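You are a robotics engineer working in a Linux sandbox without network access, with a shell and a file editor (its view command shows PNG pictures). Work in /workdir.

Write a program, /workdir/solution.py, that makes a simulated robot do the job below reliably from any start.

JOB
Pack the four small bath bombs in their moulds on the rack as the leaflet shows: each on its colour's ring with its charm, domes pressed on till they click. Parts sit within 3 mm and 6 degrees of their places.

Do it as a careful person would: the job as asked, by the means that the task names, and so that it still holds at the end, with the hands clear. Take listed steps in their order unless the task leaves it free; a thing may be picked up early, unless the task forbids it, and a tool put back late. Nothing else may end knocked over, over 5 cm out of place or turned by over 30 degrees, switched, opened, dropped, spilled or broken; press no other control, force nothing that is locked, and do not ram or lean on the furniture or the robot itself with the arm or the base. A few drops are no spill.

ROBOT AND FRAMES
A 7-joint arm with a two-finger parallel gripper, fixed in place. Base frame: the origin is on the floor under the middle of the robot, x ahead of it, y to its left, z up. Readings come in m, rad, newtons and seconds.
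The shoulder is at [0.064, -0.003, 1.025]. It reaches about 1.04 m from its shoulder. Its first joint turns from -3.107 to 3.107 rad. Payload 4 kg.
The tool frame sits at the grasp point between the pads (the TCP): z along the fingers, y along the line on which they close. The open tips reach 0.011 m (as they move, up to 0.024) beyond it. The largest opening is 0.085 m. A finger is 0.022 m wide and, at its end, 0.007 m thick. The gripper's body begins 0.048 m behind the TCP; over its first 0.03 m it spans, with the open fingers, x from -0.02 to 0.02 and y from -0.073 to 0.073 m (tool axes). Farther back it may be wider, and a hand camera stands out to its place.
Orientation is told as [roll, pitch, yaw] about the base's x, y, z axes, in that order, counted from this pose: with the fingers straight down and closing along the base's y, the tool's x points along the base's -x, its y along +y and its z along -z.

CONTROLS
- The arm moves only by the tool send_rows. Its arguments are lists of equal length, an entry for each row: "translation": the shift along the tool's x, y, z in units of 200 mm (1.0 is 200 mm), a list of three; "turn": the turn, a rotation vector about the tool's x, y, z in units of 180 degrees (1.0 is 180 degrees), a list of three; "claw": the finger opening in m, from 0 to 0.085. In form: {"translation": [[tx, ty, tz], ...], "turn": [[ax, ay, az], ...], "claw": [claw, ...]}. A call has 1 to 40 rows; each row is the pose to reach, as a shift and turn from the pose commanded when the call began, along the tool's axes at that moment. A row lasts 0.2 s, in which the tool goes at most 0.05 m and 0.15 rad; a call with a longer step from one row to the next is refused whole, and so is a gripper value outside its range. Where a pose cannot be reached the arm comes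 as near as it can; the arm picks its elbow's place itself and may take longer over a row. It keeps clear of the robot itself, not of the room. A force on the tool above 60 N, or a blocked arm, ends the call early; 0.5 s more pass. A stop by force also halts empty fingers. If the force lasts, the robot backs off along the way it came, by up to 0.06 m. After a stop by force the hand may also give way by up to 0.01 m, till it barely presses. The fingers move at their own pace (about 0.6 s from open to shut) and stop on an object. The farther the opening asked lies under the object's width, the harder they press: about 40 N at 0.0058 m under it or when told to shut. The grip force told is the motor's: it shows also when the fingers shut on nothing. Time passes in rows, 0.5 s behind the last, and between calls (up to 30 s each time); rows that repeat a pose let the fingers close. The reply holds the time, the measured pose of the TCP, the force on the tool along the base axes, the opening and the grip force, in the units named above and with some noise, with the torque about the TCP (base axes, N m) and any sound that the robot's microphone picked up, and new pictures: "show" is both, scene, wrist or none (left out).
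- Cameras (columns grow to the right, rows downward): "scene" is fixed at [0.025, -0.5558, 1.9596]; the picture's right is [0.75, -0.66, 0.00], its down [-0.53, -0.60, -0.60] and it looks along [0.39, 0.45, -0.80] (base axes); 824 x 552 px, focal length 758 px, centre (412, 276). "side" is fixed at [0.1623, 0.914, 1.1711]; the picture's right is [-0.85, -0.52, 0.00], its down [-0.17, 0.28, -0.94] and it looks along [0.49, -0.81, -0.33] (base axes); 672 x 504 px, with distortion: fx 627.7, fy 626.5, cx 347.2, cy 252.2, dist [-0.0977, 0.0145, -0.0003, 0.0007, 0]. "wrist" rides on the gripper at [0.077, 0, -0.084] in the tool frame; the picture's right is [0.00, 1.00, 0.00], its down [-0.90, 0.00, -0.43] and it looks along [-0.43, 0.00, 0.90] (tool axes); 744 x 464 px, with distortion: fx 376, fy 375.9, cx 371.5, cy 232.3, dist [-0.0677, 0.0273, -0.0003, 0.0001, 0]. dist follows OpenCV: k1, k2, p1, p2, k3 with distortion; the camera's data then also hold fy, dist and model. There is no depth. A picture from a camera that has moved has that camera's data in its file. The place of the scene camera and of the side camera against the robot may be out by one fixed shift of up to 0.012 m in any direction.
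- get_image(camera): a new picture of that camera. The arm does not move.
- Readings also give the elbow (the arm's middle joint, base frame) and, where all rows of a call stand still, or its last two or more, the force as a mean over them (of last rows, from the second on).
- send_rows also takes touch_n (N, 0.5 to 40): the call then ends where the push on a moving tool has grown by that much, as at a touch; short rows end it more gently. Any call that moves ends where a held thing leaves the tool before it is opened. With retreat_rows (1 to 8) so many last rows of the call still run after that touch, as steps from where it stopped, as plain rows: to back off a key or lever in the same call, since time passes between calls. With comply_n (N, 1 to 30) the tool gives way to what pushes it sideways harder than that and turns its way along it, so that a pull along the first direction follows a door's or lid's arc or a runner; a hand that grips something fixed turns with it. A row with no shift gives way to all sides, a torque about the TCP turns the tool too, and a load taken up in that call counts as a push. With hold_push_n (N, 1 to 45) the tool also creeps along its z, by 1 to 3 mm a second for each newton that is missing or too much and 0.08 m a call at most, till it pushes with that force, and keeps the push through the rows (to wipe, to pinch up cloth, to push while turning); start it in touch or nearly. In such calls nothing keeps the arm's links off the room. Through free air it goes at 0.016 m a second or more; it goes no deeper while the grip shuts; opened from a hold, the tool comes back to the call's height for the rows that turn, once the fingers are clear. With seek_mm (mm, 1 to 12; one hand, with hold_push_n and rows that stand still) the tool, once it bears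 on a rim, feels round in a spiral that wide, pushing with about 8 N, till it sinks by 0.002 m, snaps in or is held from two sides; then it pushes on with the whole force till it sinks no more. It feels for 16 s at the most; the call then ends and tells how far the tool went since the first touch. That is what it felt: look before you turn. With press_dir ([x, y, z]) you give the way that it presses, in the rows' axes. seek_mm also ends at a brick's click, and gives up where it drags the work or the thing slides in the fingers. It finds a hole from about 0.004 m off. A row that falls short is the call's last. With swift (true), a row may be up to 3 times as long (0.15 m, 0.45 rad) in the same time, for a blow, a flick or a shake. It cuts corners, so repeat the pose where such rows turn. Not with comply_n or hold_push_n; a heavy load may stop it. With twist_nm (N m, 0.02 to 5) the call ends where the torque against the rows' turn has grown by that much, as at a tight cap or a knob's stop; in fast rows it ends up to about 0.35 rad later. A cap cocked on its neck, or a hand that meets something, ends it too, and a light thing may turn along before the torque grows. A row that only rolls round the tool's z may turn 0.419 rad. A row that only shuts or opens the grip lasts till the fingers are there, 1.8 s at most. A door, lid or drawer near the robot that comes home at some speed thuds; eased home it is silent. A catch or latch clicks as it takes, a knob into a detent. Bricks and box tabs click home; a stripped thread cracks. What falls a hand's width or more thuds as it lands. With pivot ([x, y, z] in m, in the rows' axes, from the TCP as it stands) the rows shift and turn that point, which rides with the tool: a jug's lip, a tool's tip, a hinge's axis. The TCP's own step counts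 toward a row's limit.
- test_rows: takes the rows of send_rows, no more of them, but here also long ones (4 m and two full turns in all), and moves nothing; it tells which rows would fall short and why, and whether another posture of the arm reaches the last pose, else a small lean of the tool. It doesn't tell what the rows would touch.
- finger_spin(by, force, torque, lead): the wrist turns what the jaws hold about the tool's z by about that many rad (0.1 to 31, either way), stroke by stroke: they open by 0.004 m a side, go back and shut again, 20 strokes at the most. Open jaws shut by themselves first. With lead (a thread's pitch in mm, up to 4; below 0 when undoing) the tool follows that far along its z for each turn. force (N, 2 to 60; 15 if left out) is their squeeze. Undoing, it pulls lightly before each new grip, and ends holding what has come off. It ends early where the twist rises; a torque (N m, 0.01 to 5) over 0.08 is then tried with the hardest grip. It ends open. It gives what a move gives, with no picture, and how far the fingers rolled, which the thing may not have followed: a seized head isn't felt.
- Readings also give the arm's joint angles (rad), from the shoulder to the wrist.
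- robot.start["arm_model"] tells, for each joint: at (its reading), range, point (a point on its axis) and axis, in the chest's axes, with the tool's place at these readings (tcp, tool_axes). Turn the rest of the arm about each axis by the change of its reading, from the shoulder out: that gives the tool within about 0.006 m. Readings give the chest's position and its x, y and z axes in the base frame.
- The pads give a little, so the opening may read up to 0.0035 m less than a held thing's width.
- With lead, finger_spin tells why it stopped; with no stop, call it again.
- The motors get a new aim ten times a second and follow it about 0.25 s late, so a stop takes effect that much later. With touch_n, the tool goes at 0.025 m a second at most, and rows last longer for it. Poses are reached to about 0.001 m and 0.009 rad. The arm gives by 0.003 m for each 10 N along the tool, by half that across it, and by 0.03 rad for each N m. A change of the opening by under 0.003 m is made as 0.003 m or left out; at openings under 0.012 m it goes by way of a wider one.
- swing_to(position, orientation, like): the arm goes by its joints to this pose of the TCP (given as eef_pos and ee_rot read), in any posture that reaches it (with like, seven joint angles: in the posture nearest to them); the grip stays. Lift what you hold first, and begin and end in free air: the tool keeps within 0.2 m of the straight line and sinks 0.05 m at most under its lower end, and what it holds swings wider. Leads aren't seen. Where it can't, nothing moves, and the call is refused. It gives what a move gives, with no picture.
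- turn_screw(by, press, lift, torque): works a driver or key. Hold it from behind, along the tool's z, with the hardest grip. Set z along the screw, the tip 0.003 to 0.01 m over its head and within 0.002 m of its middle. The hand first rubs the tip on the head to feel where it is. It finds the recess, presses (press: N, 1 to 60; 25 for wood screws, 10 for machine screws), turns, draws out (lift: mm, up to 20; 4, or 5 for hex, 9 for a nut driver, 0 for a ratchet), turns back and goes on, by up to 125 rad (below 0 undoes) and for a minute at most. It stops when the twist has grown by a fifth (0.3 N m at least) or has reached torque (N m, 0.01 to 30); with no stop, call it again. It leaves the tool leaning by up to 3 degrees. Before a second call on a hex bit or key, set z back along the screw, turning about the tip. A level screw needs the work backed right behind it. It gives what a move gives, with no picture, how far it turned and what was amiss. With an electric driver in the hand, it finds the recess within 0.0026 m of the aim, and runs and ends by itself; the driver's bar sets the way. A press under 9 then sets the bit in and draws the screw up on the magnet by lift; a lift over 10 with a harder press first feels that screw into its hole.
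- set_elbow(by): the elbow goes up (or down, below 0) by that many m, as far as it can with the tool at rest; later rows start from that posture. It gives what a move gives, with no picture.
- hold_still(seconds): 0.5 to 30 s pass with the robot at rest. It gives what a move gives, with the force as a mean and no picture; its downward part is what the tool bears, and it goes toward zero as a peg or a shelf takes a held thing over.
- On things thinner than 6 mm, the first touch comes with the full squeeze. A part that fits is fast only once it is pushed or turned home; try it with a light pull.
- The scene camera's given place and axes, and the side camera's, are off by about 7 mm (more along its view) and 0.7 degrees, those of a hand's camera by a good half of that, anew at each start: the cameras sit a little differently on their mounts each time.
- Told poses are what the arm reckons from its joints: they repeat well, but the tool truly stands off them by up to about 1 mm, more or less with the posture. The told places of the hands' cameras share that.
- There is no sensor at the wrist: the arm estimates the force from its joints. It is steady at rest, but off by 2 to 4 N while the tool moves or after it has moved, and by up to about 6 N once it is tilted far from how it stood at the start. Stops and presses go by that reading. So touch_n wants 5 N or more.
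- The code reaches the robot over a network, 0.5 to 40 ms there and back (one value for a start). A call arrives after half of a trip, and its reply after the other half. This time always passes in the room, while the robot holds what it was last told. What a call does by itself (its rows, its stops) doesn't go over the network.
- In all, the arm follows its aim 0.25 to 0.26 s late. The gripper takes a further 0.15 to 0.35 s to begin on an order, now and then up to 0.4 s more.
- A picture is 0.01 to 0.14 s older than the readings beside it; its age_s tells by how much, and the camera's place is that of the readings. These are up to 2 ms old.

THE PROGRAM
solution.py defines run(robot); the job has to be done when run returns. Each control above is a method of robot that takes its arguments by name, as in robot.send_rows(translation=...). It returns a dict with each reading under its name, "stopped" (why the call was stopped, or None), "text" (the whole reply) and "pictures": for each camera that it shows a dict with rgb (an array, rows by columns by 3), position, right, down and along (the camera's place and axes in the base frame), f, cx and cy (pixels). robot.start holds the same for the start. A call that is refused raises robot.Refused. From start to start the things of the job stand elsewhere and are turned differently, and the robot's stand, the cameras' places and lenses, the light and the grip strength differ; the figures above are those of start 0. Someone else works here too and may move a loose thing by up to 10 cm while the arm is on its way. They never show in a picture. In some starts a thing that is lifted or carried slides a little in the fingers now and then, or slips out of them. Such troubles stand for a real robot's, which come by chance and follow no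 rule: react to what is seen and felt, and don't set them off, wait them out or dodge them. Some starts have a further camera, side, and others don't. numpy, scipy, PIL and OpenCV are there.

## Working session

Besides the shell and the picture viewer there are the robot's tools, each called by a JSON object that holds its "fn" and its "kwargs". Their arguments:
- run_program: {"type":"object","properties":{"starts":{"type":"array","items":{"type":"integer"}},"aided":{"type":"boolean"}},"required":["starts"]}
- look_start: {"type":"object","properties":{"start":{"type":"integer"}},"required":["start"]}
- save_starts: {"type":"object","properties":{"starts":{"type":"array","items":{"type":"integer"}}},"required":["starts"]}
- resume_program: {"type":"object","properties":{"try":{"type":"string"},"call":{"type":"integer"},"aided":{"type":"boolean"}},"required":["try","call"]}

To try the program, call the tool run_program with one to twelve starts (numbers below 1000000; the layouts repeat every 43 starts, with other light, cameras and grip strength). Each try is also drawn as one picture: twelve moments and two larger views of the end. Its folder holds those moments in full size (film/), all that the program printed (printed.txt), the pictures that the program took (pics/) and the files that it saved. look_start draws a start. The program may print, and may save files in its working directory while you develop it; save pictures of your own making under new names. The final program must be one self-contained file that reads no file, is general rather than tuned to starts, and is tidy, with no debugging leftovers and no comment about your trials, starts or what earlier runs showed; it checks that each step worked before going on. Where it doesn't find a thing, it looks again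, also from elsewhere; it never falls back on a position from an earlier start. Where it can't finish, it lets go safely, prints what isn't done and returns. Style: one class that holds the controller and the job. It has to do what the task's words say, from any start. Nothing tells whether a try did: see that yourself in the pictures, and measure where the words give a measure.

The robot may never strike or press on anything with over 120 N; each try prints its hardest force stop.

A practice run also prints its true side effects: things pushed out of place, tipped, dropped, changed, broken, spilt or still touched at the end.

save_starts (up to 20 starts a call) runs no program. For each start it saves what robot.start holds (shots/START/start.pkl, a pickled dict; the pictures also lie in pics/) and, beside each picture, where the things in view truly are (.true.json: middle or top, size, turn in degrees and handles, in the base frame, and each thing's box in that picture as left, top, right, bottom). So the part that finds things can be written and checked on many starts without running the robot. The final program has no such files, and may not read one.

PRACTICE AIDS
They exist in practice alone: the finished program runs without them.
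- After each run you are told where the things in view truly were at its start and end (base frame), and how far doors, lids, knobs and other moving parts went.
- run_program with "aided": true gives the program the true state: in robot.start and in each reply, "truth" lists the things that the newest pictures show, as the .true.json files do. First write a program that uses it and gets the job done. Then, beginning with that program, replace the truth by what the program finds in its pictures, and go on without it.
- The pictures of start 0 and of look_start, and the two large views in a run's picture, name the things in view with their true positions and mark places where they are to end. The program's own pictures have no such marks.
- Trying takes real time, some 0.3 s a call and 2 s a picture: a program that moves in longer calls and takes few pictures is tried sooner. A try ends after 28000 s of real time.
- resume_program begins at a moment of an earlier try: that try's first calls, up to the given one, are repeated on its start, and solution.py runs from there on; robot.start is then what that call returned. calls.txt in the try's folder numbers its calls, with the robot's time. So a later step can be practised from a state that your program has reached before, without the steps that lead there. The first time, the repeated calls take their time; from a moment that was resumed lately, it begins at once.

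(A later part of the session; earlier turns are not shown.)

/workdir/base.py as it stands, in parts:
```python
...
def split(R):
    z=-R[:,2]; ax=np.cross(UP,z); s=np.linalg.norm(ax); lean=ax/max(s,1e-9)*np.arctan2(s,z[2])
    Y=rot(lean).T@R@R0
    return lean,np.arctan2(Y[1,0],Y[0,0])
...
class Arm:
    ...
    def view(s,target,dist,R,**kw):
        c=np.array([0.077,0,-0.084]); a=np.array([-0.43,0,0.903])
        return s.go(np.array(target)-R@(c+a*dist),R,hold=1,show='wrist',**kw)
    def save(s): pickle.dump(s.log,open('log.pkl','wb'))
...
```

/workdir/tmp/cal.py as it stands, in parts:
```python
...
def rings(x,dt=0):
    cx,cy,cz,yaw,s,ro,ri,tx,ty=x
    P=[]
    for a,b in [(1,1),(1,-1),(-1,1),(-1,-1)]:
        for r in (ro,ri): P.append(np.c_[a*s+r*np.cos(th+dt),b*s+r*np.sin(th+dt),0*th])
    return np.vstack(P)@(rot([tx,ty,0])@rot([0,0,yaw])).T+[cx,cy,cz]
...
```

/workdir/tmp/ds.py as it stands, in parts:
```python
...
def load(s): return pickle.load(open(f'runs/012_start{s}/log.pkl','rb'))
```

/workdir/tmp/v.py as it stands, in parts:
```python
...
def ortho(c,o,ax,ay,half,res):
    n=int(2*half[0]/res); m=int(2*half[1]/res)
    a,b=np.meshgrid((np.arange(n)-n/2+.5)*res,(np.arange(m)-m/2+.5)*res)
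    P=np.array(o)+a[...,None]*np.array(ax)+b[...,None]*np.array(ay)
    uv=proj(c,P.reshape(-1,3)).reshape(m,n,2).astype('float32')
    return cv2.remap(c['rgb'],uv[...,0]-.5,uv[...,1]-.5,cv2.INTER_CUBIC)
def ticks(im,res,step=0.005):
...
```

View /workdir/tmp/a.png

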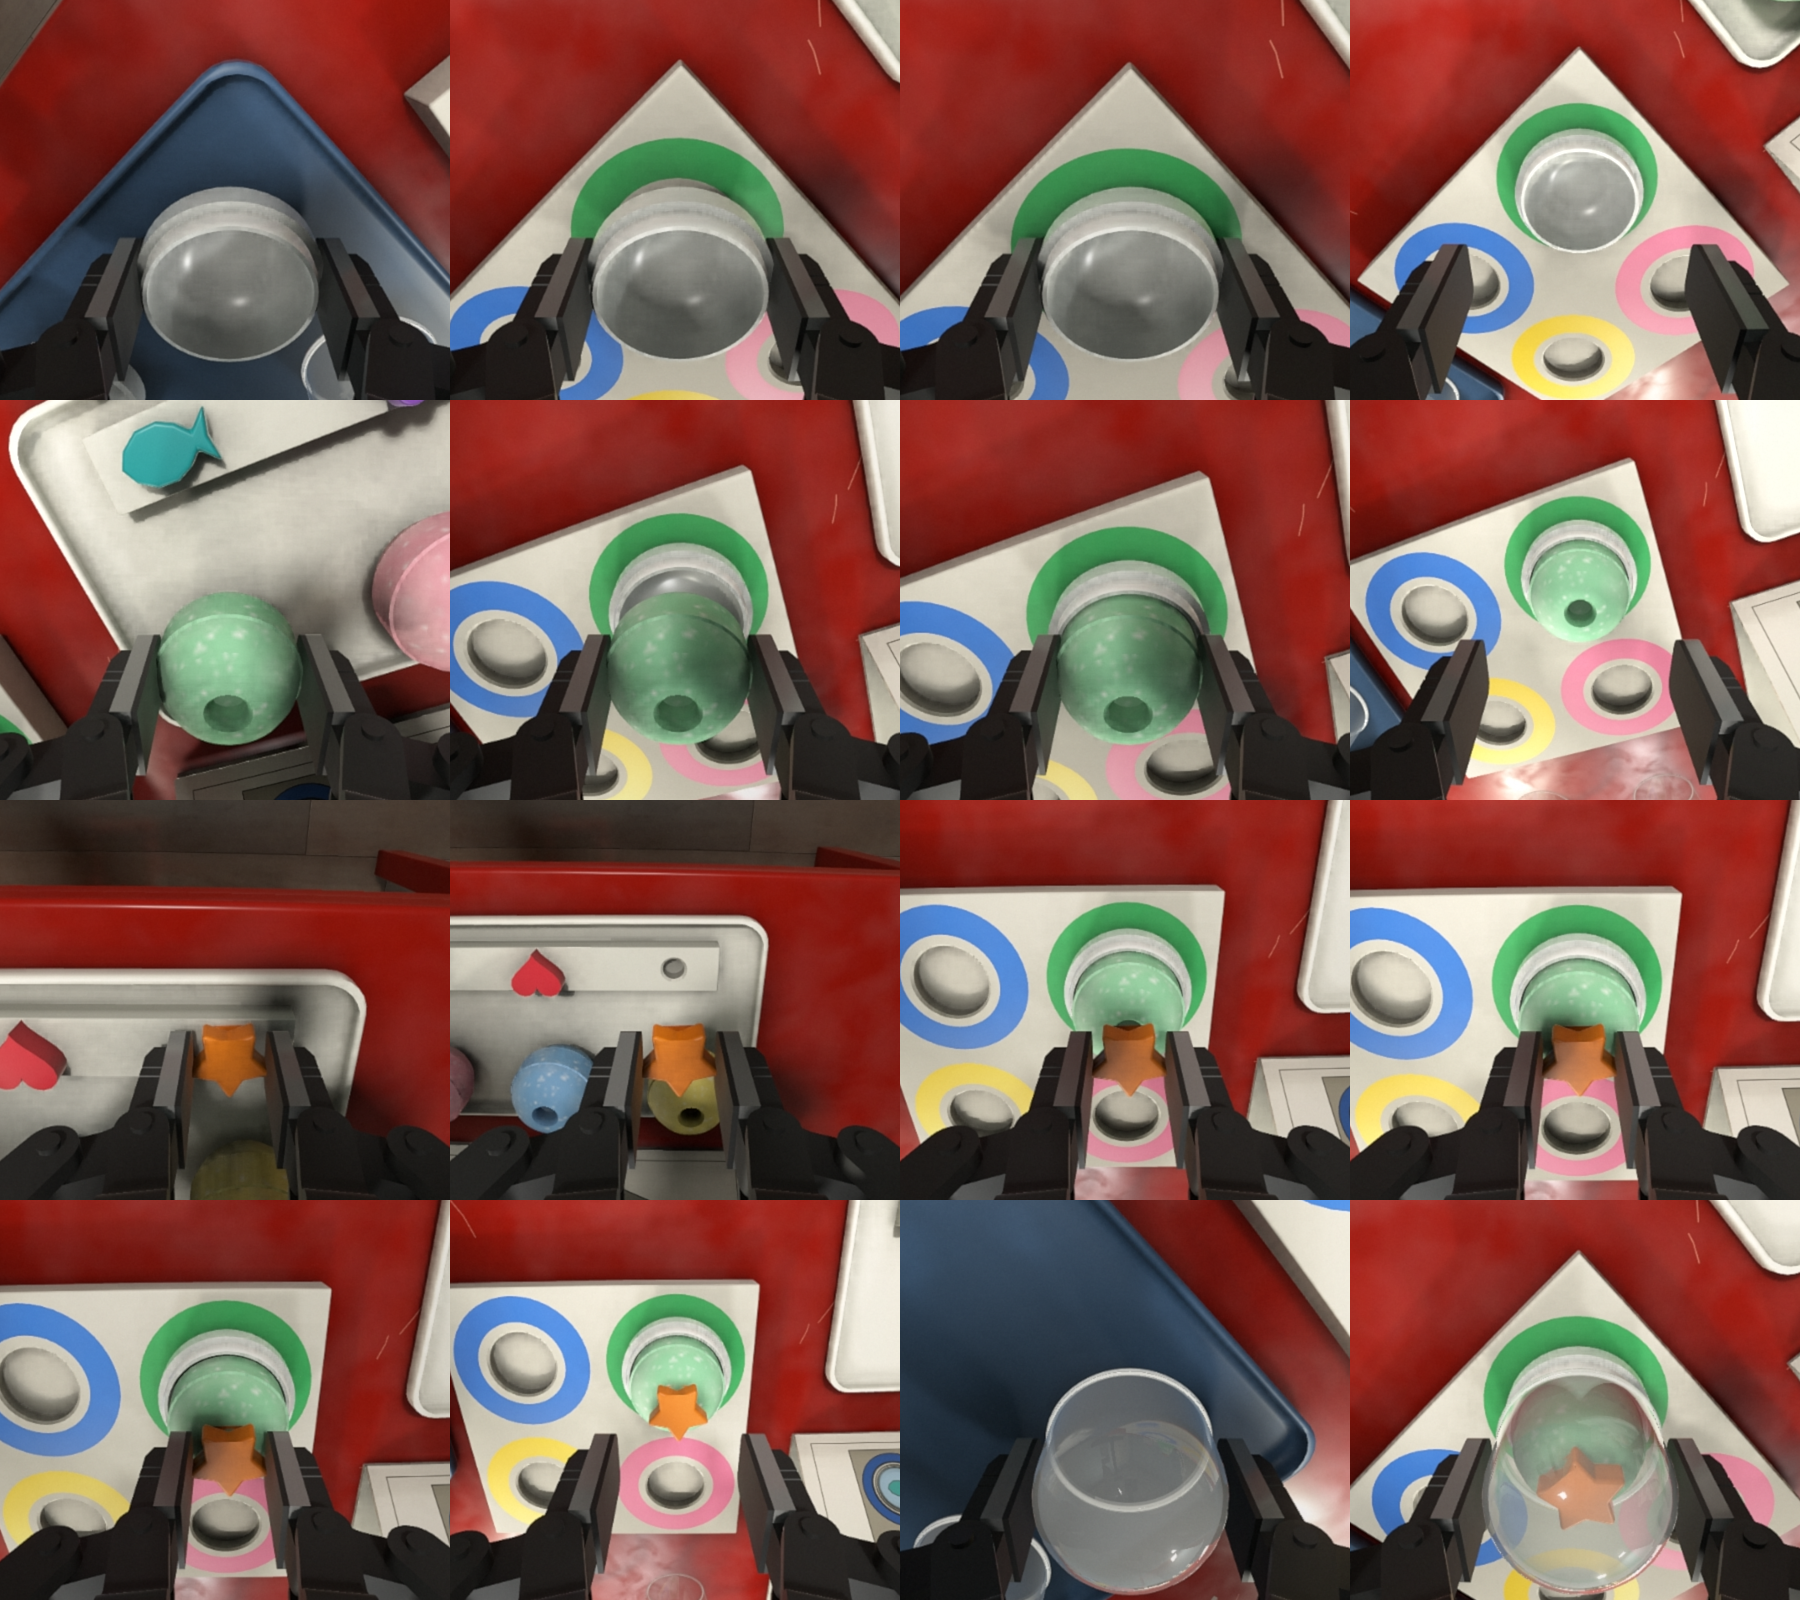

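```bash
cd /workdir && cat > tmp/g1.py <<'EOF'
from tmp.ds import *
from tmp.cal import *
X=pickle.load(open('tmp/X.pkl','rb'))
s=14; L=load(s); C=[fix(r['pictures']['wrist'],X[s]) for r in L]
T={t['name']:t for t in L[9]['truth']}
ch=np.array([t['centre'] for t in L[9]['truth'] if 'charm' in t['name']]); b=np.array([t['centre'] for t in L[9]['truth'] if 'ball' in t['name']])
print(ch,b)
o=ch.mean(0); o[2]=.756; o[0]+=.033
ims=[ticks(ortho(C[k],o,[0,1,0],[1,0,0],(.18,.085),.0002),.0002,.01) for k in (9,15)]
save('tmp/a.png',np.vstack(ims))
EOF
python -m tmp.g1
```

```text
[[0.474 0.252 0.756]
 [0.475 0.184 0.756]
 [0.476 0.32  0.756]
 [0.474 0.116 0.756]] [[0.541 0.181 0.767]
 [0.541 0.329 0.767]
 [0.54  0.107 0.767]
 [0.541 0.255 0.767]]
```

View /workdir/tmp/a.png

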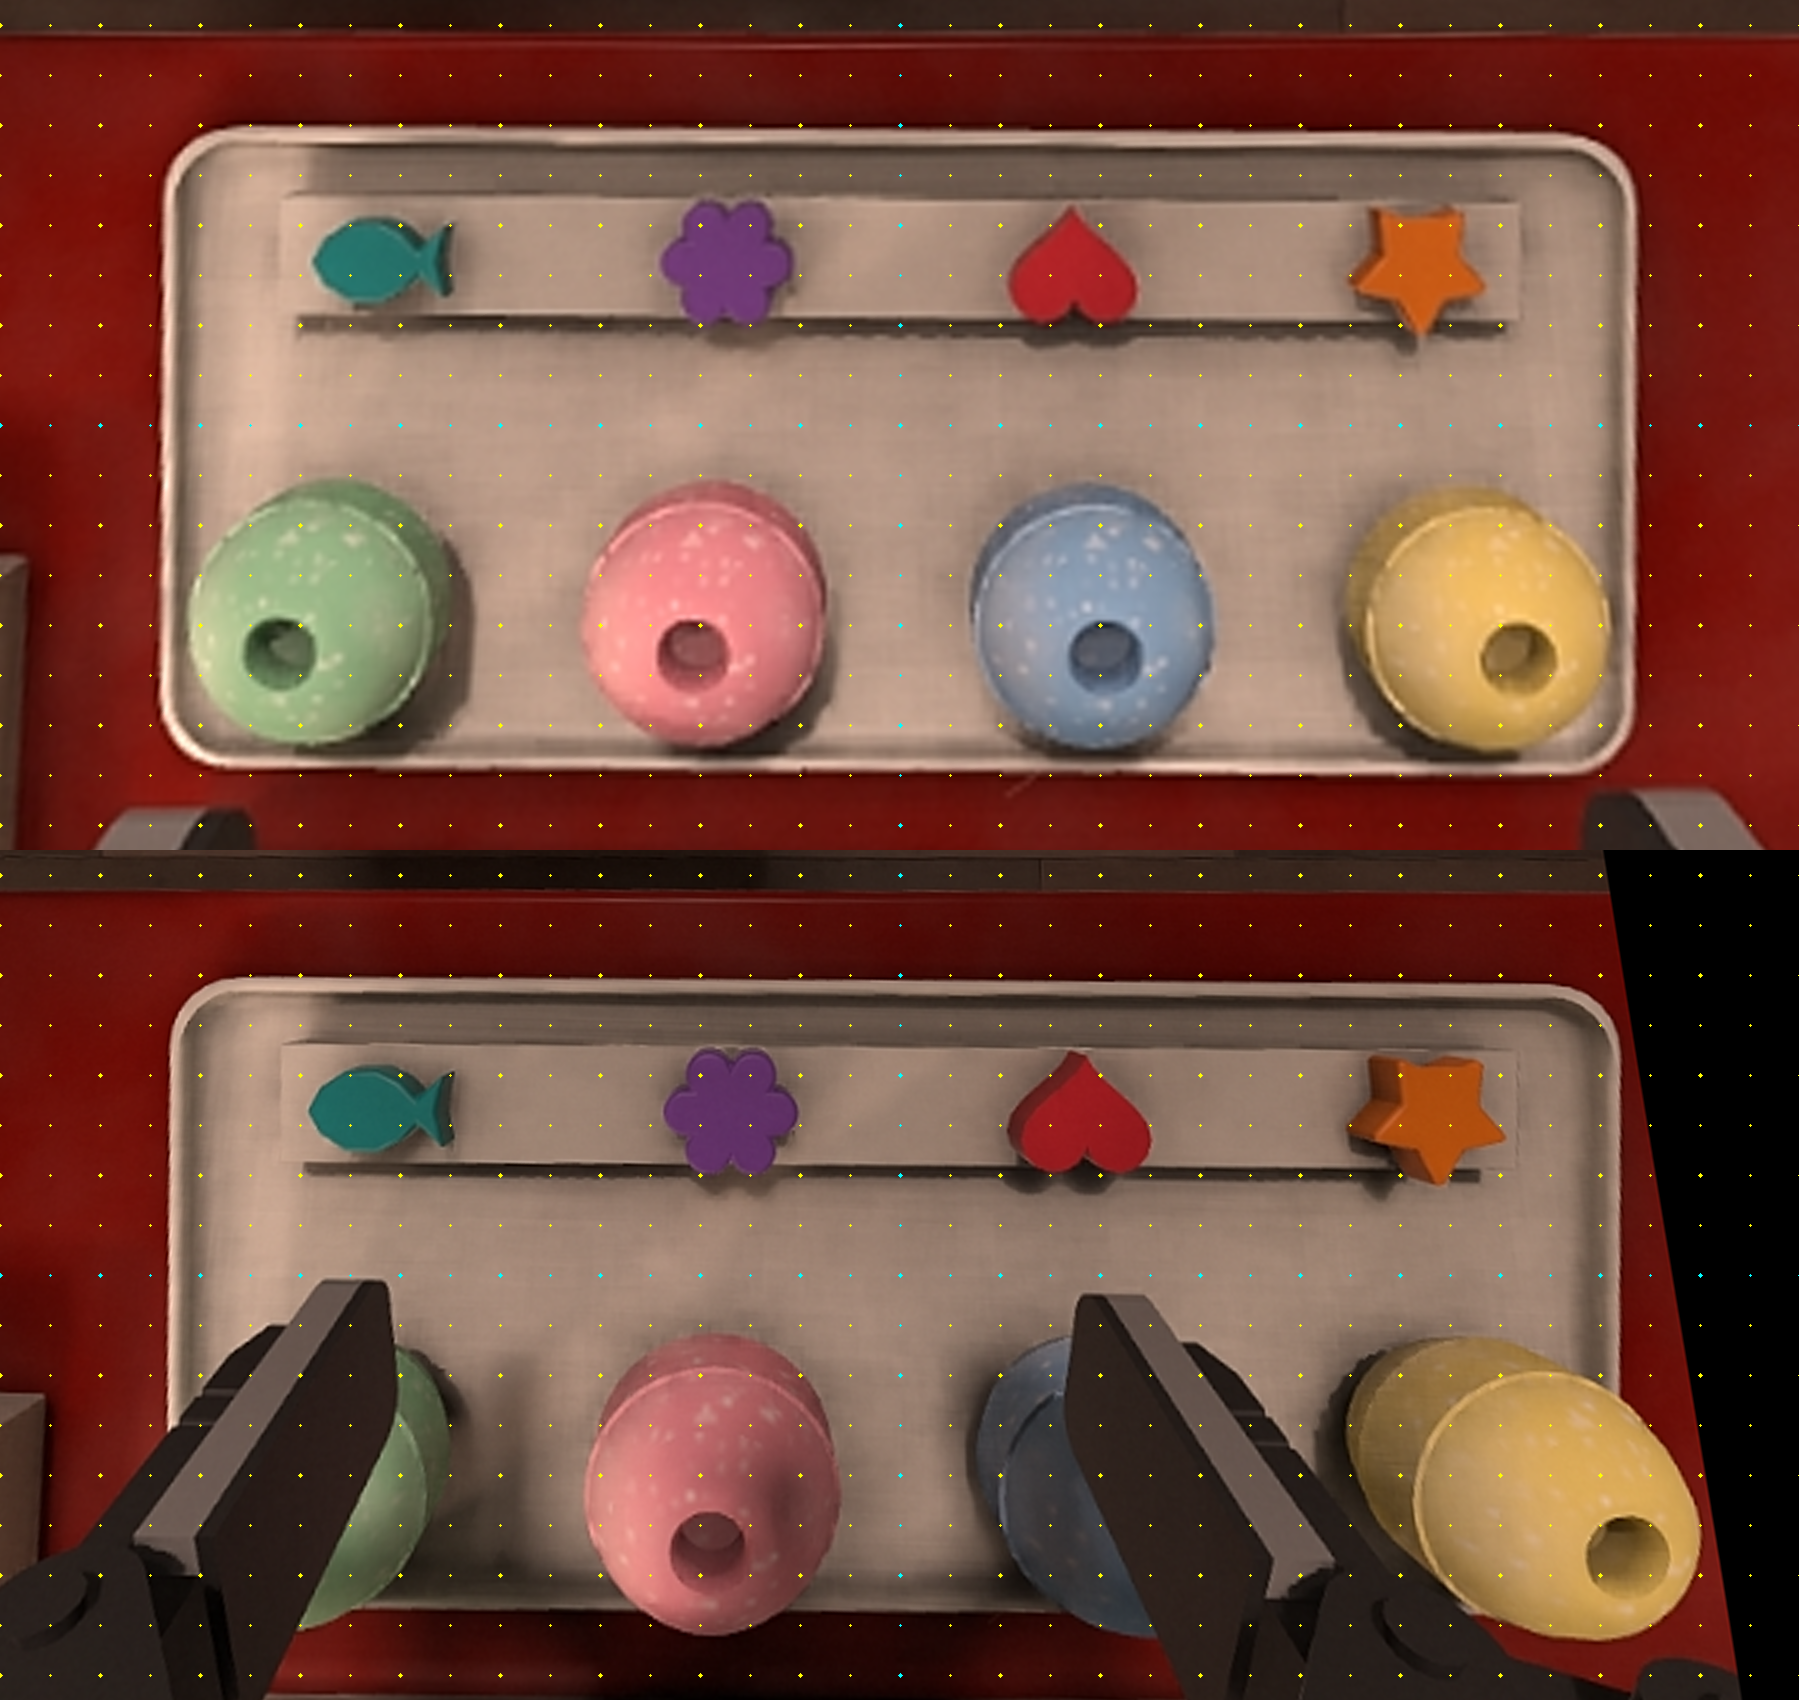

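```bash
mkdir -p /workdir/src && cd /workdir && cat > src/0_head.py <<'EOF'
"""Packs the four small bath bombs: cups, balls, charms, then domes pressed till they click.

Everything is found with the wrist camera. Lengths are in metres, in the base frame. A pose is a
record with a place p and axes R; a part's z axis points up when it sits as the leaflet shows.
"""
from types import SimpleNamespace as Record

import cv2
import numpy as np
from scipy.spatial.transform import Rotation

MM = 0.001
DEG = np.pi / 180
UP = np.array([0.0, 0.0, 1.0])

# The robot.
FINGERS_DOWN = np.diag([-1.0, 1.0, -1.0])
SHOULDER = np.array([0.06, 0.0, 1.025])
UPPER_ARM, FOREARM, HAND = 0.4207, 0.3144, 0.3095
CAMERA_AT = np.array([0.0769, 0.0, -0.0846])
CAMERA_ALONG = np.array([-0.43, 0.0, 0.903])

# The leaflet: each colour's charm, and its ring's place on the rack.
CHARMS = {"pink": "heart", "yellow": "flower", "green": "star", "blue": "fish"}
RINGS = {colour: 43 * MM * np.array([x, y, 0.0]) for colour, x, y in
         (("pink", -1, 1), ("yellow", 1, 1), ("green", -1, -1), ("blue", 1, -1))}

# The things: sizes, and heights of the parts' middles over the rack's face when seated.
RACK_HEIGHT, RACK_HALF, RING_OUTER, RING_INNER = 18 * MM, 86 * MM, 38.4 * MM, 24.6 * MM
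TRAY_FLOOR, TRAY_RIM, TRAY_HALF, TRAY_CORNER = 4 * MM, 12 * MM, np.array([65, 149]) * MM, 16 * MM
STRIP_TOP, STRIP_AT, STRIP_HALF = 16 * MM, -33 * MM, np.array([12, 124]) * MM
BALL_RADIUS, HOLE_RADIUS = 23 * MM, 6.3 * MM
PLATE, PEG_LENGTH, PEG_RADIUS = 8 * MM, 8 * MM, 4.5 * MM
RIMS = {"cup": (24.65 * MM, 14 * MM), "dome": (28.2 * MM, -25 * MM)}
HALF_HEIGHT = {"cup": 14 * MM, "ball": 23 * MM, "charm": 8 * MM, "dome": 25 * MM}
SEAT_HEIGHT = {"cup": 7 * MM, "ball": 24 * MM, "charm": 48 * MM, "dome": 41 * MM}
SYMMETRY = {"heart": 1, "flower": 6, "star": 5, "fish": 1}

# Colours under white light: hue and its tolerance in degrees, least and most saturation.
COLOURS = {
    "pink ring": (-26, 14, 0.25, 0.70), "yellow ring": (51, 12, 0.45, 1.2),
    "green ring": (141, 20, 0.42, 1.2), "blue ring": (219, 12, 0.55, 1.2),
    "pink ball": (-20, 18, 0.17, 0.52), "yellow ball": (52, 15, 0.19, 0.60),
    "green ball": (143, 25, 0.15, 0.46), "blue ball": (211, 14, 0.22, 0.56),
    "heart": (-9, 7.5, 0.50, 1.2), "flower": (270, 25, 0.27, 1.2),
    "star": (27, 12, 0.50, 1.2), "fish": (185, 15, 0.35, 1.2),
}


def unit(v):
    return v / (np.linalg.norm(v, axis=-1, keepdims=True) + 1e-12)


def wrap(angle, period=2 * np.pi):
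    return (angle + period / 2) % period - period / 2


def ramp(value, zero, one):
    return np.clip((value - zero) / (one - zero), 0, 1)


def rot(vector):
    """Rotation matrices of rotation vectors."""
    vector = np.asarray(vector, float)
    return Rotation.from_rotvec(vector.reshape(-1, 3)).as_matrix().reshape(vector.shape + (3,))


def rotvec(R):
    return Rotation.from_matrix(R).as_rotvec()


def lean_to(axis):
    """Rotation vectors that take the vertical to these axes by the shortest way."""
    hinge = np.cross(UP, axis + [1e-9, 0, 0])
    return unit(hinge) * np.arccos(np.clip(axis[..., 2:], -1, 1))


def tilt(R):
    return np.arccos(np.clip(R[..., 2, 2], -1, 1))


def heading(R):
    """The turn about the vertical that is left of R once its lean is taken out."""
    return np.arctan2(R[..., 1, 0] - R[..., 0, 1], R[..., 0, 0] + R[..., 1, 1])


def pose(p, R=np.eye(3)):
    return Record(p=np.array(p, float), R=R)


def nudged(base, change):
    """A pose shifted by change[:3] and turned about its place by change[3:6]."""
    return pose(base.p + change[:3], rot(change[3:6]) @ base.R)


def placed(base, points):
    return points @ base.R.T + base.p


def circle(radius, z=0.0, count=48):
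    angle = np.linspace(0, 2 * np.pi, count, endpoint=False)
    return np.c_[radius * np.cos(angle), radius * np.sin(angle), np.full(count, z)]


def combinations(*values):
    """Every combination of the values, a row for each."""
    return np.stack(np.meshgrid(*values, indexing="ij"), -1).reshape(-1, len(values)).astype(float)


def sample(image, pixels):
    """Interpolated values of a picture at these pixels; zero outside it."""
    flat = pixels.reshape(-1, 2).astype(np.float32)
    rows = np.resize(flat, (len(flat) // 1000 + 1, min(len(flat), 1000), 2))
    return cv2.remap(image, rows, None, cv2.INTER_LINEAR).ravel()[:len(flat)].reshape(pixels.shape[:-1])


def solve(residual, x, spread, steps=3):
    """Robust least squares. Residuals come in units of their noise; x is drawn to 0 with this spread."""
    for _ in range(steps):
        r = residual(x)
        slope = np.stack([(residual(x + d) - r) / 1e-5 for d in np.eye(len(x)) * 1e-5])
        weighted = slope / (1 + r * r)
        x = x - np.linalg.solve(weighted @ slope.T + np.diag(spread ** -2.0), weighted @ r + x / spread ** 2)
    return x


class BathBombPacker:
    """The controller and the job."""

EOF
cat > src/2_vision.py <<'EOF'
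    # ------------------------------------------------------------------ pictures

    def develop(self, picture):
        """Turn a wrist picture into a shot: the image, its camera, and where the fingers hide it."""
        u, _, vt = np.linalg.svd(np.array([picture["right"], picture["down"], picture["along"]]).T)
        shot = Record(raw=picture["rgb"], told=pose(picture["position"], u @ vt), maps={},
                      focal=np.array([picture["f"], picture.get("fy", picture["f"])]),
                      centre=np.array([picture["cx"], picture["cy"]]),
                      lens=np.array(picture.get("dist", np.zeros(5)), float))
        shot.eye = self.mounted(shot, self.mount)
        shot.free = np.zeros(shot.raw.shape[:2], np.float32)
        shot.free[4:-4, 4:-4] = 1
        half, tip = self.width / 2, self.tip(self.width)
        for side in (-1, 1):
            pad = combinations([-0.012, 0.012], [half - 0.001, half + 0.009], [tip + 0.001, tip - 0.05])
            link = combinations([-0.02, 0.02], [half + 0.004, half + 0.02], [tip - 0.03, tip - 0.07])
            knuckle = combinations([-0.02, 0.02], [0.08], [-0.04, -0.06])
            for corners in (pad, np.vstack([link, knuckle])):
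                pixels = self.project(shot, placed(self.tool, corners * [1, side, 1]))
                cv2.fillConvexPoly(shot.free, cv2.convexHull(pixels.round().astype(np.int32)), 0)
        return shot

    @staticmethod
    def mounted(shot, mount):
        """The camera's pose, corrected by how it sits on its mount."""
        return pose(placed(shot.told, mount[:3]), shot.told.R @ rot(mount[3:6]))

    @staticmethod
    def project(shot, points, eye=None):
        eye = eye or shot.eye
        local = (points - eye.p) @ eye.R
        flat = np.clip(local[..., :2] / np.maximum(local[..., 2:], 1e-3), -2, 2)
        r2 = (flat * flat).sum(-1, keepdims=True)
        return shot.centre + shot.focal * flat * (1 + r2 * (shot.lens[0] + r2 * shot.lens[1]))

    @staticmethod
    def rays(shot, pixels):
        flat = bent = (pixels - shot.centre) / shot.focal
        for _ in range(5):
            r2 = (flat * flat).sum(-1, keepdims=True)
            flat = bent / (1 + r2 * (shot.lens[0] + r2 * shot.lens[1]))
        return unit(np.concatenate([flat, np.ones_like(r2)], -1)) @ shot.eye.R.T

    def feature(self, shot, name):
        """A map of the picture: a colour's likelihood, a ring's chroma, paleness, brightness or bright lines."""
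        if name in shot.maps:
            return shot.maps[name]
        if name == "rgb":
            result = cv2.GaussianBlur(shot.raw / self.white.astype(np.float32), (0, 0), 0.9)
        elif name == "hsv":
            result = cv2.cvtColor(self.feature(shot, "rgb"), cv2.COLOR_RGB2HSV)
        elif name == "bright":
            result = np.log(self.feature(shot, "rgb").mean(2) + 0.05)
        elif name == "dark":
            result = -self.feature(shot, "bright")
        elif name == "pale":
            result = np.log(self.feature(shot, "rgb").min(2) + 0.1)
        elif name == "lines":
            tops = cv2.morphologyEx(self.feature(shot, "pale"), cv2.MORPH_TOPHAT, np.ones((7, 7)))
            result = cv2.GaussianBlur(ramp(tops, 0.03, 0.15), (0, 0), 1.0)
        elif name in RINGS:
            rgb = self.feature(shot, "rgb")
            pure = cv2.cvtColor(np.float32([[[COLOURS[name + " ring"][0] % 360, 1, 1]]]), cv2.COLOR_HSV2RGB)[0, 0]
            result = rgb @ unit(pure - pure.mean()) / (cv2.blur(rgb.max(2), (25, 25)) + 0.05)
        else:
            hue, tolerance, least, most = COLOURS[name]
            h, s, v = cv2.split(self.feature(shot, "hsv"))
            result = (ramp(abs(wrap(h - hue, 360)), 1.3 * tolerance, 0.7 * tolerance) * ramp(v, 0.04, 0.1)
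                      * ramp(s, least - 0.07, least + 0.07) * ramp(s, most + 0.07, most - 0.07))
        shot.maps[name] = result.astype(np.float32)
        return shot.maps[name]

    def vote(self, shot, name, spots, points):
        """For a template of points put at each spot: the feature's mean there, and the share in view."""
        pixels = self.project(shot, spots[:, None] + points)
        free = sample(shot.free, pixels)
        return (sample(self.feature(shot, name), pixels) * free).sum(1) / (free.sum(1) + 1e-6), free.mean(1)

    def trace(self, shot, loop, name, ridge, reach):
        """Look across a closed curve for a ridge or an outward fall of a feature, within reach pixels."""
        pixels = self.project(shot, loop)
        along = np.roll(pixels, -1, 0) - np.roll(pixels, 1, 0)
        normal = unit(along[:, ::-1] * [1, -1])
        normal *= np.sign((normal * (pixels - pixels.mean(0))).sum())
        offsets = np.arange(-reach - 3, reach + 3.1, 0.5)
        across = pixels[:, None] + offsets[:, None] * normal[:, None]
        profile = sample(self.feature(shot, name), across)
        if ridge:
            answer = profile[:, 6:-6] - np.maximum(profile[:, :-12], profile[:, 12:])
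        else:
            answer = profile[:, 3:-9] - profile[:, 9:-3]
        offsets = offsets[6:-6]
        best = offsets[(answer * (1 - 0.5 * (offsets / reach) ** 2)).argmax(1)]
        answer = answer * (abs(offsets - best[:, None]) <= 2.5)
        strength = answer.max(1)
        weight = np.maximum(answer - strength[:, None] / 2, 1e-9)
        shift = weight @ offsets / weight.sum(1)
        free = sample(shot.free, across).min(1) > 0.5
        return Record(pixels=pixels + shift[:, None] * normal, normal=normal, free=free,
                      found=free & (strength > (0.025 if ridge else 0.07)))

    def fit_curves(self, shots, curves, spread, reaches, eye=lambda shot, x: shot.eye):
        """Fit a model's curves to the shots; curves(x, shot) lists (loop, feature, is a ridge).

        Gives the change x of the model, and the share of the curves in view that the pictures bear out.
        """
        def misses(x):
            loops = [(shot, curve[0]) for shot in shots for curve in curves(x, shot)]
            return np.concatenate([((self.project(shot, loop, eye(shot, x)) - t.pixels) * t.normal).sum(1)[t.found]
                                   for (shot, loop), t in zip(loops, traces)])

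        x = np.zeros(len(spread))
        for reach in reaches:
            traces = [self.trace(Record(**{**vars(shot), "eye": eye(shot, x)}), *curve, reach)
                      for shot in shots for curve in curves(x, shot)]
            x = solve(lambda y: misses(y) / max(0.7, reach / 4), x, np.asarray(spread))
        free = np.concatenate([t.free for t in traces])
        return x, (abs(misses(x)) < 1.0).sum() / max(free.sum(), 0.4 * len(free))

    # ------------------------------------------------------------------ rack, tray and leaflet

    def spot_rack(self, shot, heights):
        """Search a picture for the four rings lying level at one of these heights."""
        step, best = 4 * MM, Record(score=0.45, pose=None)
        for z in heights:
            axis = shot.eye.R[:, 2]
            middle = shot.eye.p + axis * (z - shot.eye.p[2]) / axis[2]
            span = np.arange(-0.3, 0.3, step)
            spots = combinations(middle[0] + span, middle[1] + span, [z])
            maps = {}
            for colour in RINGS:
                ring = self.vote(shot, colour + " ring", spots, circle(34 * MM, count=12))[0]
                beyond = self.vote(shot, colour + " ring", spots, circle(43 * MM, count=12))[0]
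                maps[colour] = (ring - beyond).reshape(len(span), -1).astype(np.float32)
            for yaw in np.arange(0, 360, 3) * DEG:
                R, total = rot(UP * yaw), 0
                for colour, votes in maps.items():
                    dx, dy, _ = R @ RINGS[colour] / step
                    total = total + cv2.warpAffine(votes, np.array([[1, 0, -dy], [0, 1, -dx]]), votes.shape) / 4
                if total.max() > best.score:
                    best = Record(score=total.max(), pose=pose(spots[total.argmax()], R))
        return best.pose

    @staticmethod
    def ring_curves(rack):
        return [(placed(rack, circle(RING_OUTER) + at), colour, False) for colour, at in RINGS.items()]

    def fit_rack(self, shot, guess):
        x, support = self.fit_curves([shot], lambda x, _: self.ring_curves(nudged(guess, x)),
                                     [0.02, 0.02, 1e-4, 1e-4, 1e-4, 0.2], (8, 4, 3))
        return pose(guess.p + x[:3] * [1, 1, 0], rot(UP * x[5]) @ guess.R), support

    def fit_mount(self, shots, rack, height_spread):
        """Find how the camera sits on its mount from several pictures of the rings."""
        x, support = self.fit_curves(shots, lambda x, _: self.ring_curves(nudged(rack, x)),
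                                     [0.02, 0.02, height_spread, 1e-5, 1e-5, 0.2] + [0.006] * 3 + [0.01] * 3,
                                     (16, 12, 8, 4, 3), lambda shot, x: self.mounted(shot, self.mount + x[6:]))
        self.mount = self.mount + x[6:]
        for shot in shots:
            shot.eye = self.mounted(shot, self.mount)
        return nudged(rack, x), support

    def balance_white(self, shot, rack):
        face = placed(rack, np.vstack([circle(5 * MM), circle(12 * MM)]))
        pixels = self.project(shot, face)
        self.white = np.array([np.median(sample(shot.raw[..., k].astype(np.float32), pixels)) for k in range(3)])
        shot.maps.clear()

    @staticmethod
    def tray_outline(margin=0.0):
        edge = circle(1.0, count=160)[:, :2] * TRAY_HALF
        edge = edge / abs(edge / TRAY_HALF).max(1, keepdims=True)
        core = np.clip(edge, TRAY_CORNER - TRAY_HALF, TRAY_HALF - TRAY_CORNER)
        return np.c_[core + unit(edge - core) * (TRAY_CORNER + margin), np.zeros(len(edge))]

EOF
cat > tmp/mk.py <<'EOF'
import glob,sys
def source(): return ''.join(open(f).read() for f in sorted(glob.glob('/workdir/src/[0-9]_*.py')))
EOF
cat > tmp/off.py <<'EOF'
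# offline harness
from tmp.ds import *
from tmp.mk import source
import time
open('/workdir/tmp/built.py','w').write(source())
from tmp.built import *
from scipy.spatial.transform import Rotation
if not hasattr(BathBombPacker,'tip'):
    BathBombPacker.tip=staticmethod(lambda w: 0.011+np.sqrt(0.0575**2-(w/2-0.0055)**2)-0.044)
def blank():
    b=BathBombPacker.__new__(BathBombPacker); b.mount=np.zeros(6); b.white=np.array([190.,180,165]); b.table=.74; b.leaflet=None; b.tray=None; b.rack=None; b.parts={}; b.models={}; return b
def dev(b,r):
    c=r['pictures']['wrist']; R=Rotation.from_euler('xyz',r['ee_rot']).as_matrix()@FINGERS_DOWN
    b.tool=pose(c['position']-R@CAMERA_AT,R); b.width=r['width']; s=b.develop(c); s.truth=r.get('truth'); s.tag=r.get('tag'); s.tool=b.tool; return s
def ready(s):
    b=blank(); b.mount,b.white,b.rack=pickle.load(open('tmp/CAL.pkl','rb'))[s]; b.rack=pose(*b.rack); b.table=b.rack.p[2]-.018
    return b,[dev(b,r) for r in load(s)]
def draw(im,shot,P,col=(0,255,0),k=1,o=(0,0)):
    for u,v in (BathBombPacker.project(shot,P)-o)*k: cv2.circle(im,(int(round(u)),int(round(v))),1,col,-1)
EOF
cat > tmp/t1.py <<'EOF'
from tmp.off import *
CAL={}
for s in ST:
    b=blank(); L=load(s); t0=time.time(); S=[dev(b,r) for r in L[:5]]
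    g=b.spot_rack(S[0],np.arange(.70,.83,.03)); t1=time.time()
    b.balance_white(S[0],g)
    x,sup=b.fit_curves(S[:1],lambda x,_: b.ring_curves(nudged(g,x)),[.02,.02,.05,1e-4,1e-4,.2],(8,4,3)); g2=nudged(g,x)
    r,sup2=b.fit_mount(S,g2,.02); z=r.p[2]
    r.p[2]=.758
    r,sup3=b.fit_mount(S,r,1e-5)
    t=[t for t in L[1]['truth'] if 'rack' in t['name']][0]
    print(s,g.p.round(3),g2.p.round(3),round(sup,2),round(sup2,2),round(sup3,2),round(z,4),((r.p-t['centre'])*1e3)[:2].round(1),round(heading(r.R)/DEG-t['yaw'],1),(b.mount[:3]*1e3).round(1),(b.mount[3:]/DEG).round(2),round(t1-t0,1),round(time.time()-t1,1), [((b.fit_rack(x,r)[0].p-r.p)[:2]*1e3).round(1).tolist() for x in S])
    CAL[s]=(b.mount,b.white,(r.p,r.R))
pickle.dump(CAL,open('tmp/CAL.pkl','wb'))
EOF
python -m tmp.t1
```

```text
5 [0.607 0.047 0.76 ] [0.607 0.048 0.752] 1.0 1.0 1.0 0.7576 [-0.5  0.1] -0.1 [-0.9  0.  -5. ] [0.22 0.25 0.38] 1.1 0.7 [[0.0, 0.2], [0.1, -0.1], [0.2, 0.0], [-0.2, 0.1], [-0.1, -0.1]]
13 [ 0.604 -0.093  0.76 ] [ 0.603 -0.094  0.758] 1.0 1.0 1.0 0.7579 [-1.1 -0.7] 0.2 [-0.6 -4.8  2. ] [-0.55 -0.07 -0.05] 0.9 0.7 [[0.0, -0.0], [-0.1, -0.2], [0.2, -0.0], [-0.1, 0.2], [-0.1, 0.2]]
18 [ 0.637 -0.054  0.76 ] [ 0.638 -0.055  0.762] 1.0 1.0 1.0 0.759 [1.3 0.9] -0.1 [3.6 1.9 4.9] [-0.01  0.09  0.01] 1.0 0.7 [[-0.1, -0.2], [0.0, -0.1], [0.0, 0.1], [-0.0, -0.1], [-0.0, 0.2]]
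41 [0.709 0.002 0.76 ] [0.708 0.002 0.761] 1.0 1.0 1.0 0.7582 [ 1.2 -0.9] 0.0 [-3.1 -3.   3.3] [-0.07 -0.03  0.23] 0.9 0.7 [[-0.1, -0.0], [0.0, -0.2], [0.2, 0.1], [-0.2, 0.1], [-0.1, 0.1]]
42 [ 0.598 -0.056  0.76 ] [ 0.599 -0.056  0.759] 1.0 1.0 1.0 0.7581 [-0.8  0.3] -0.2 [3.  1.9 2. ] [-0.    0.62 -0.11] 1.0 0.7 [[0.0, -0.1], [-0.0, -0.2], [0.1, 0.0], [-0.1, 0.1], [-0.1, 0.2]]
17 [ 0.601 -0.001  0.76 ] [ 0.599 -0.002  0.768] 1.0 1.0 1.0 0.7582 [-1.   0.6] 0.0 [ 2.3 -0.2 11.5] [-0.07  0.23 -0.26] 0.9 0.7 [[-0.0, -0.0], [0.1, -0.1], [0.1, 0.0], [-0.1, 0.0], [-0.1, 0.1]]
29 [ 0.561 -0.112  0.73 ] [ 0.558 -0.105  0.752] 1.0 1.0 1.0 0.7583 [-0.2 -0.6] -0.0 [ 1.5 -1.7 -6.9] [-0.01  0.21  0.19] 0.9 0.7 [[0.0, -0.1], [0.0, 0.0], [-0.0, 0.0], [-0.0, -0.0], [-0.0, 0.0]]
39 [ 0.69  -0.096  0.76 ] [ 0.692 -0.097  0.754] 1.0 0.99 0.99 0.7592 [ 0.  -0.4] 0.3 [-5.4  2.  -1.6] [-0.15 -0.13  0.11] 1.0 0.7 [[-0.0, -0.1], [0.2, -0.1], [0.0, 0.2], [-0.1, -0.1], [-0.1, -0.0]]
14 [ 0.621 -0.05   0.76 ] [ 0.623 -0.051  0.76 ] 0.99 1.0 1.0 0.7579 [-0.7 -0.3] 0.3 [-0.7 -0.9  1.4] [ 0.17 -0.28  0.42] 1.0 0.7 [[-0.0, -0.0], [-0.0, -0.1], [0.1, 0.0], [-0.0, 0.1], [-0.0, 0.0]]
11 [0.558 0.053 0.76 ] [0.558 0.052 0.758] 1.0 1.0 1.0 0.7575 [-0.3 -0.2] -0.2 [-1.2 -1.3  0.7] [-0.48  0.08  0.5 ] 1.0 0.7 [[0.0, 0.1], [0.0, -0.1], [0.2, 0.1], [-0.2, 0.1], [-0.1, -0.1]]
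```

```bash
cd /workdir && cat > tmp/t2.py <<'EOF'
from tmp.off import *
import tmp.built as B
np.set_printoptions(suppress=True,linewidth=200)
def outline(h,c):
    edge = circle(1.0, count=160)[:, :2] * h
    edge = edge / abs(edge / h).max(1, keepdims=True)
    core = np.clip(edge, c - h, h - c)
    return np.c_[core + unit(edge - core) * c, np.zeros(len(edge))]
def ballcurve(shot,p,r):
    d=shot.eye.p-p; D=np.linalg.norm(d)
    return p+circle(r*np.sqrt(1-(r/D)**2),r*r/D)@rot(lean_to(d/D)).T
for s in ST:
    b,S=ready(s)
    bl=[t for t in S[9].truth if 'ball' in t['name']]; c=np.array([t['centre'] for t in bl]); c=c[np.argsort(c[:,1])]
    d=c[-1]-c[0]; R=rot(UP*(np.arctan2(d[1],d[0])-np.pi/2)); g=pose(c.mean(0)-R@[.029,0,.015],R)
    x,sup=b.fit_curves(S[9:],lambda x,_:[(placed(nudged(g,x),outline(TRAY_HALF+x[6:8],.016+x[8])),'pale',False)],[.02,.02,.01,1e-5,1e-5,.1,.01,.01,.01],(10,6,3))
    o=f"{s} tray {(x[:3]*1e3).round(1)} z{(g.p[2]+x[2]):.4f} {((TRAY_HALF+x[6:8])*1e3).round(1)} {16+x[8]*1e3:.1f} {sup:.2f}"
    for kind in ('cup','dome'):
        t=[t for t in S[5].truth if kind in t['name']][1]; g=pose(t['centre']); r,z=RIMS[kind]
        x,sup=b.fit_curves(S[5:9],lambda x,_:[(placed(nudged(g,x),circle(r+x[6],z)),'pale',True)],[.01,.01,.01,.1,.1,1e-5,.01],(5,3,2))
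        o+=f" | {kind} {(x[:3]*1e3).round(1)} {(x[3:5]/DEG).round(1)} r{(r+x[6])*1e3:.2f} {sup:.2f}"
    t=bl[1]; g=pose(t['centre']); n=t['name'].split()[1]+' ball'
    x,sup=b.fit_curves(S[9:13],lambda x,sh:[(ballcurve(sh,g.p+x[:3],.023+x[6]),n,False)],[.01,.01,.01,.1,.1,1e-5,.01],(5,3,2))
    o+=f" | ball {(x[:3]*1e3).round(1)} r{23+x[6]*1e3:.2f} {sup:.2f}"
    g=pose(g.p+x[:3])
    x,sup=b.fit_curves(S[9:13],lambda x,sh:[(placed(nudged(g,x),circle(.0063+x[6],.022)),'dark',False)],[.01,.01,.01,1e-5,1e-5,1e-5,.01],(5,3,2))
    o+=f" hole {(x[:3]*1e3).round(1)} r{6.3+x[6]*1e3:.2f} {sup:.2f}"
    print(o)
# leaflet
b,S=ready(18)
ims=[]
for k in (4,9):
    im=S[k].raw.copy(); ims.append(im)
save('tmp/a.png',np.vstack([cv2.resize(i,None,fx=1.6,fy=1.6) for i in ims]))
EOF
python -m tmp.t2
```

```text
5 tray [ 2.1  0.2 -1.6] z0.7504 [ 66.  150.5] 15.8 0.67 | cup [ 0.3  0.8 -0.5] [-0.6 -0.3] r24.44 0.96 | dome [0.2 0.6 2.3] [ 0.2 -0.1] r27.95 0.94 | ball [ 0.7  0.3 -0.9] r24.39 0.65 hole [-1.7 -0.2  2.2] r6.13 0.88
13 tray [ 2.3 -1.2 -2.5] z0.7495 [ 66.6 151.3] 17.1 0.52 | cup [-0.8  0.1 -0.7] [-0.1 -0.4] r24.46 0.99 | dome [-0.3 -0.3  1.3] [-0.2  0.1] r28.07 0.92 | ball [ 0.  -0.5 -0.4] r23.94 0.79 hole [-2.4 -0.7  2.3] r5.64 0.90
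18 tray [ 4.1  0.7 -2.4] z0.7496 [ 66.  150.7] 16.2 0.61 | cup [ 0.9  0.4 -0.8] [ 0.4 -0.4] r24.58 1.00 | dome [1.1 0.9 1.6] [-0.2 -0. ] r27.98 0.98 | ball [1.5 0.9 1.7] r23.39 0.65 hole [-1.2 -0.4 -0.2] r5.96 0.86
41 tray [ 4.3 -0.9 -1.9] z0.7501 [ 66.2 150.5] 16.2 0.63 | cup [ 0.4 -0.3 -0.8] [0.2 1. ] r24.57 0.96 | dome [-0.1 -0.7  1.8] [-0.  -0.2] r27.88 0.97 | ball [ 3.3 -0.5 -2.1] r24.53 0.72 hole [-3.3 -1.   4.3] r5.80 0.99
42 tray [ 2.4  0.2 -2.6] z0.7494 [ 66.1 151. ] 16.2 0.61 | cup [-0.2  0.7 -0.1] [0.3 1.3] r24.39 0.99 | dome [-0.5  1.   2.4] [-0.   0.1] r27.90 0.98 | ball [ 0.3  0.7 -0.5] r24.04 0.79 hole [-1.1 -0.5  0.9] r6.06 0.90
17 tray [ 1.5  0.  -2. ] z0.7500 [ 66.1 150.6] 16.4 0.63 | cup [-1.6  0.1 -1. ] [ 0.1 -0.3] r24.52 1.00 | dome [-0.5  0.8  1.3] [ 0.2 -0.1] r28.00 0.95 | ball [-0.   0.4 -1.2] r24.22 0.73 hole [-2.1 -0.7  2.9] r5.98 0.88
29 tray [ 3.2 -0.9 -3.6] z0.7484 [ 66.5 151.7] 16.9 0.54 | cup [-0.5  0.3  0.2] [ 0.2 -0.4] r24.38 0.99 | dome [-0.8 -0.3  2.7] [ 0.1 -0.1] r27.92 0.92 | ball [ 0.8 -0.2 -1.1] r24.50 0.67 hole [-2.4 -0.8  3.3] r5.81 0.93
39 tray [ 3.4 -0.3 -1.8] z0.7502 [ 65.6 150.5] 15.3 0.77 | cup [ 0.7 -0.2 -0.8] [0.4 0.2] r24.59 0.99 | dome [ 1.3 -0.3  0.9] [-0.   0.1] r28.06 0.98 | ball [ 1.1  0.1 -0.5] r24.12 0.75 hole [-1.3 -0.4  1.5] r6.09 0.96
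14 tray [ 2.5 -0.4 -2.4] z0.7496 [ 65.7 150.5] 15.5 0.65 | cup [-0.9  0.2 -0.8] [0.3 0.2] r24.51 1.00 | dome [-0.9 -0.1  1.6] [ 0.3 -0.6] r28.00 0.96 | ball [ 1.2  0.2 -1.9] r24.10 0.73 hole [-1.8 -0.8  2.5] r6.08 0.85
11 tray [ 2.  -0.4 -2. ] z0.7500 [ 65.9 150.4] 15.9 0.62 | cup [-0.2  0.3 -1. ] [-1.1  2.3] r24.51 0.89 | dome [-0.2  0.5  1.3] [-0.1  0.2] r28.02 0.97 | ball [-0.  -0.2 -0.8] r23.99 0.85 hole [-1.5 -0.4  1.7] r6.00 0.95
```

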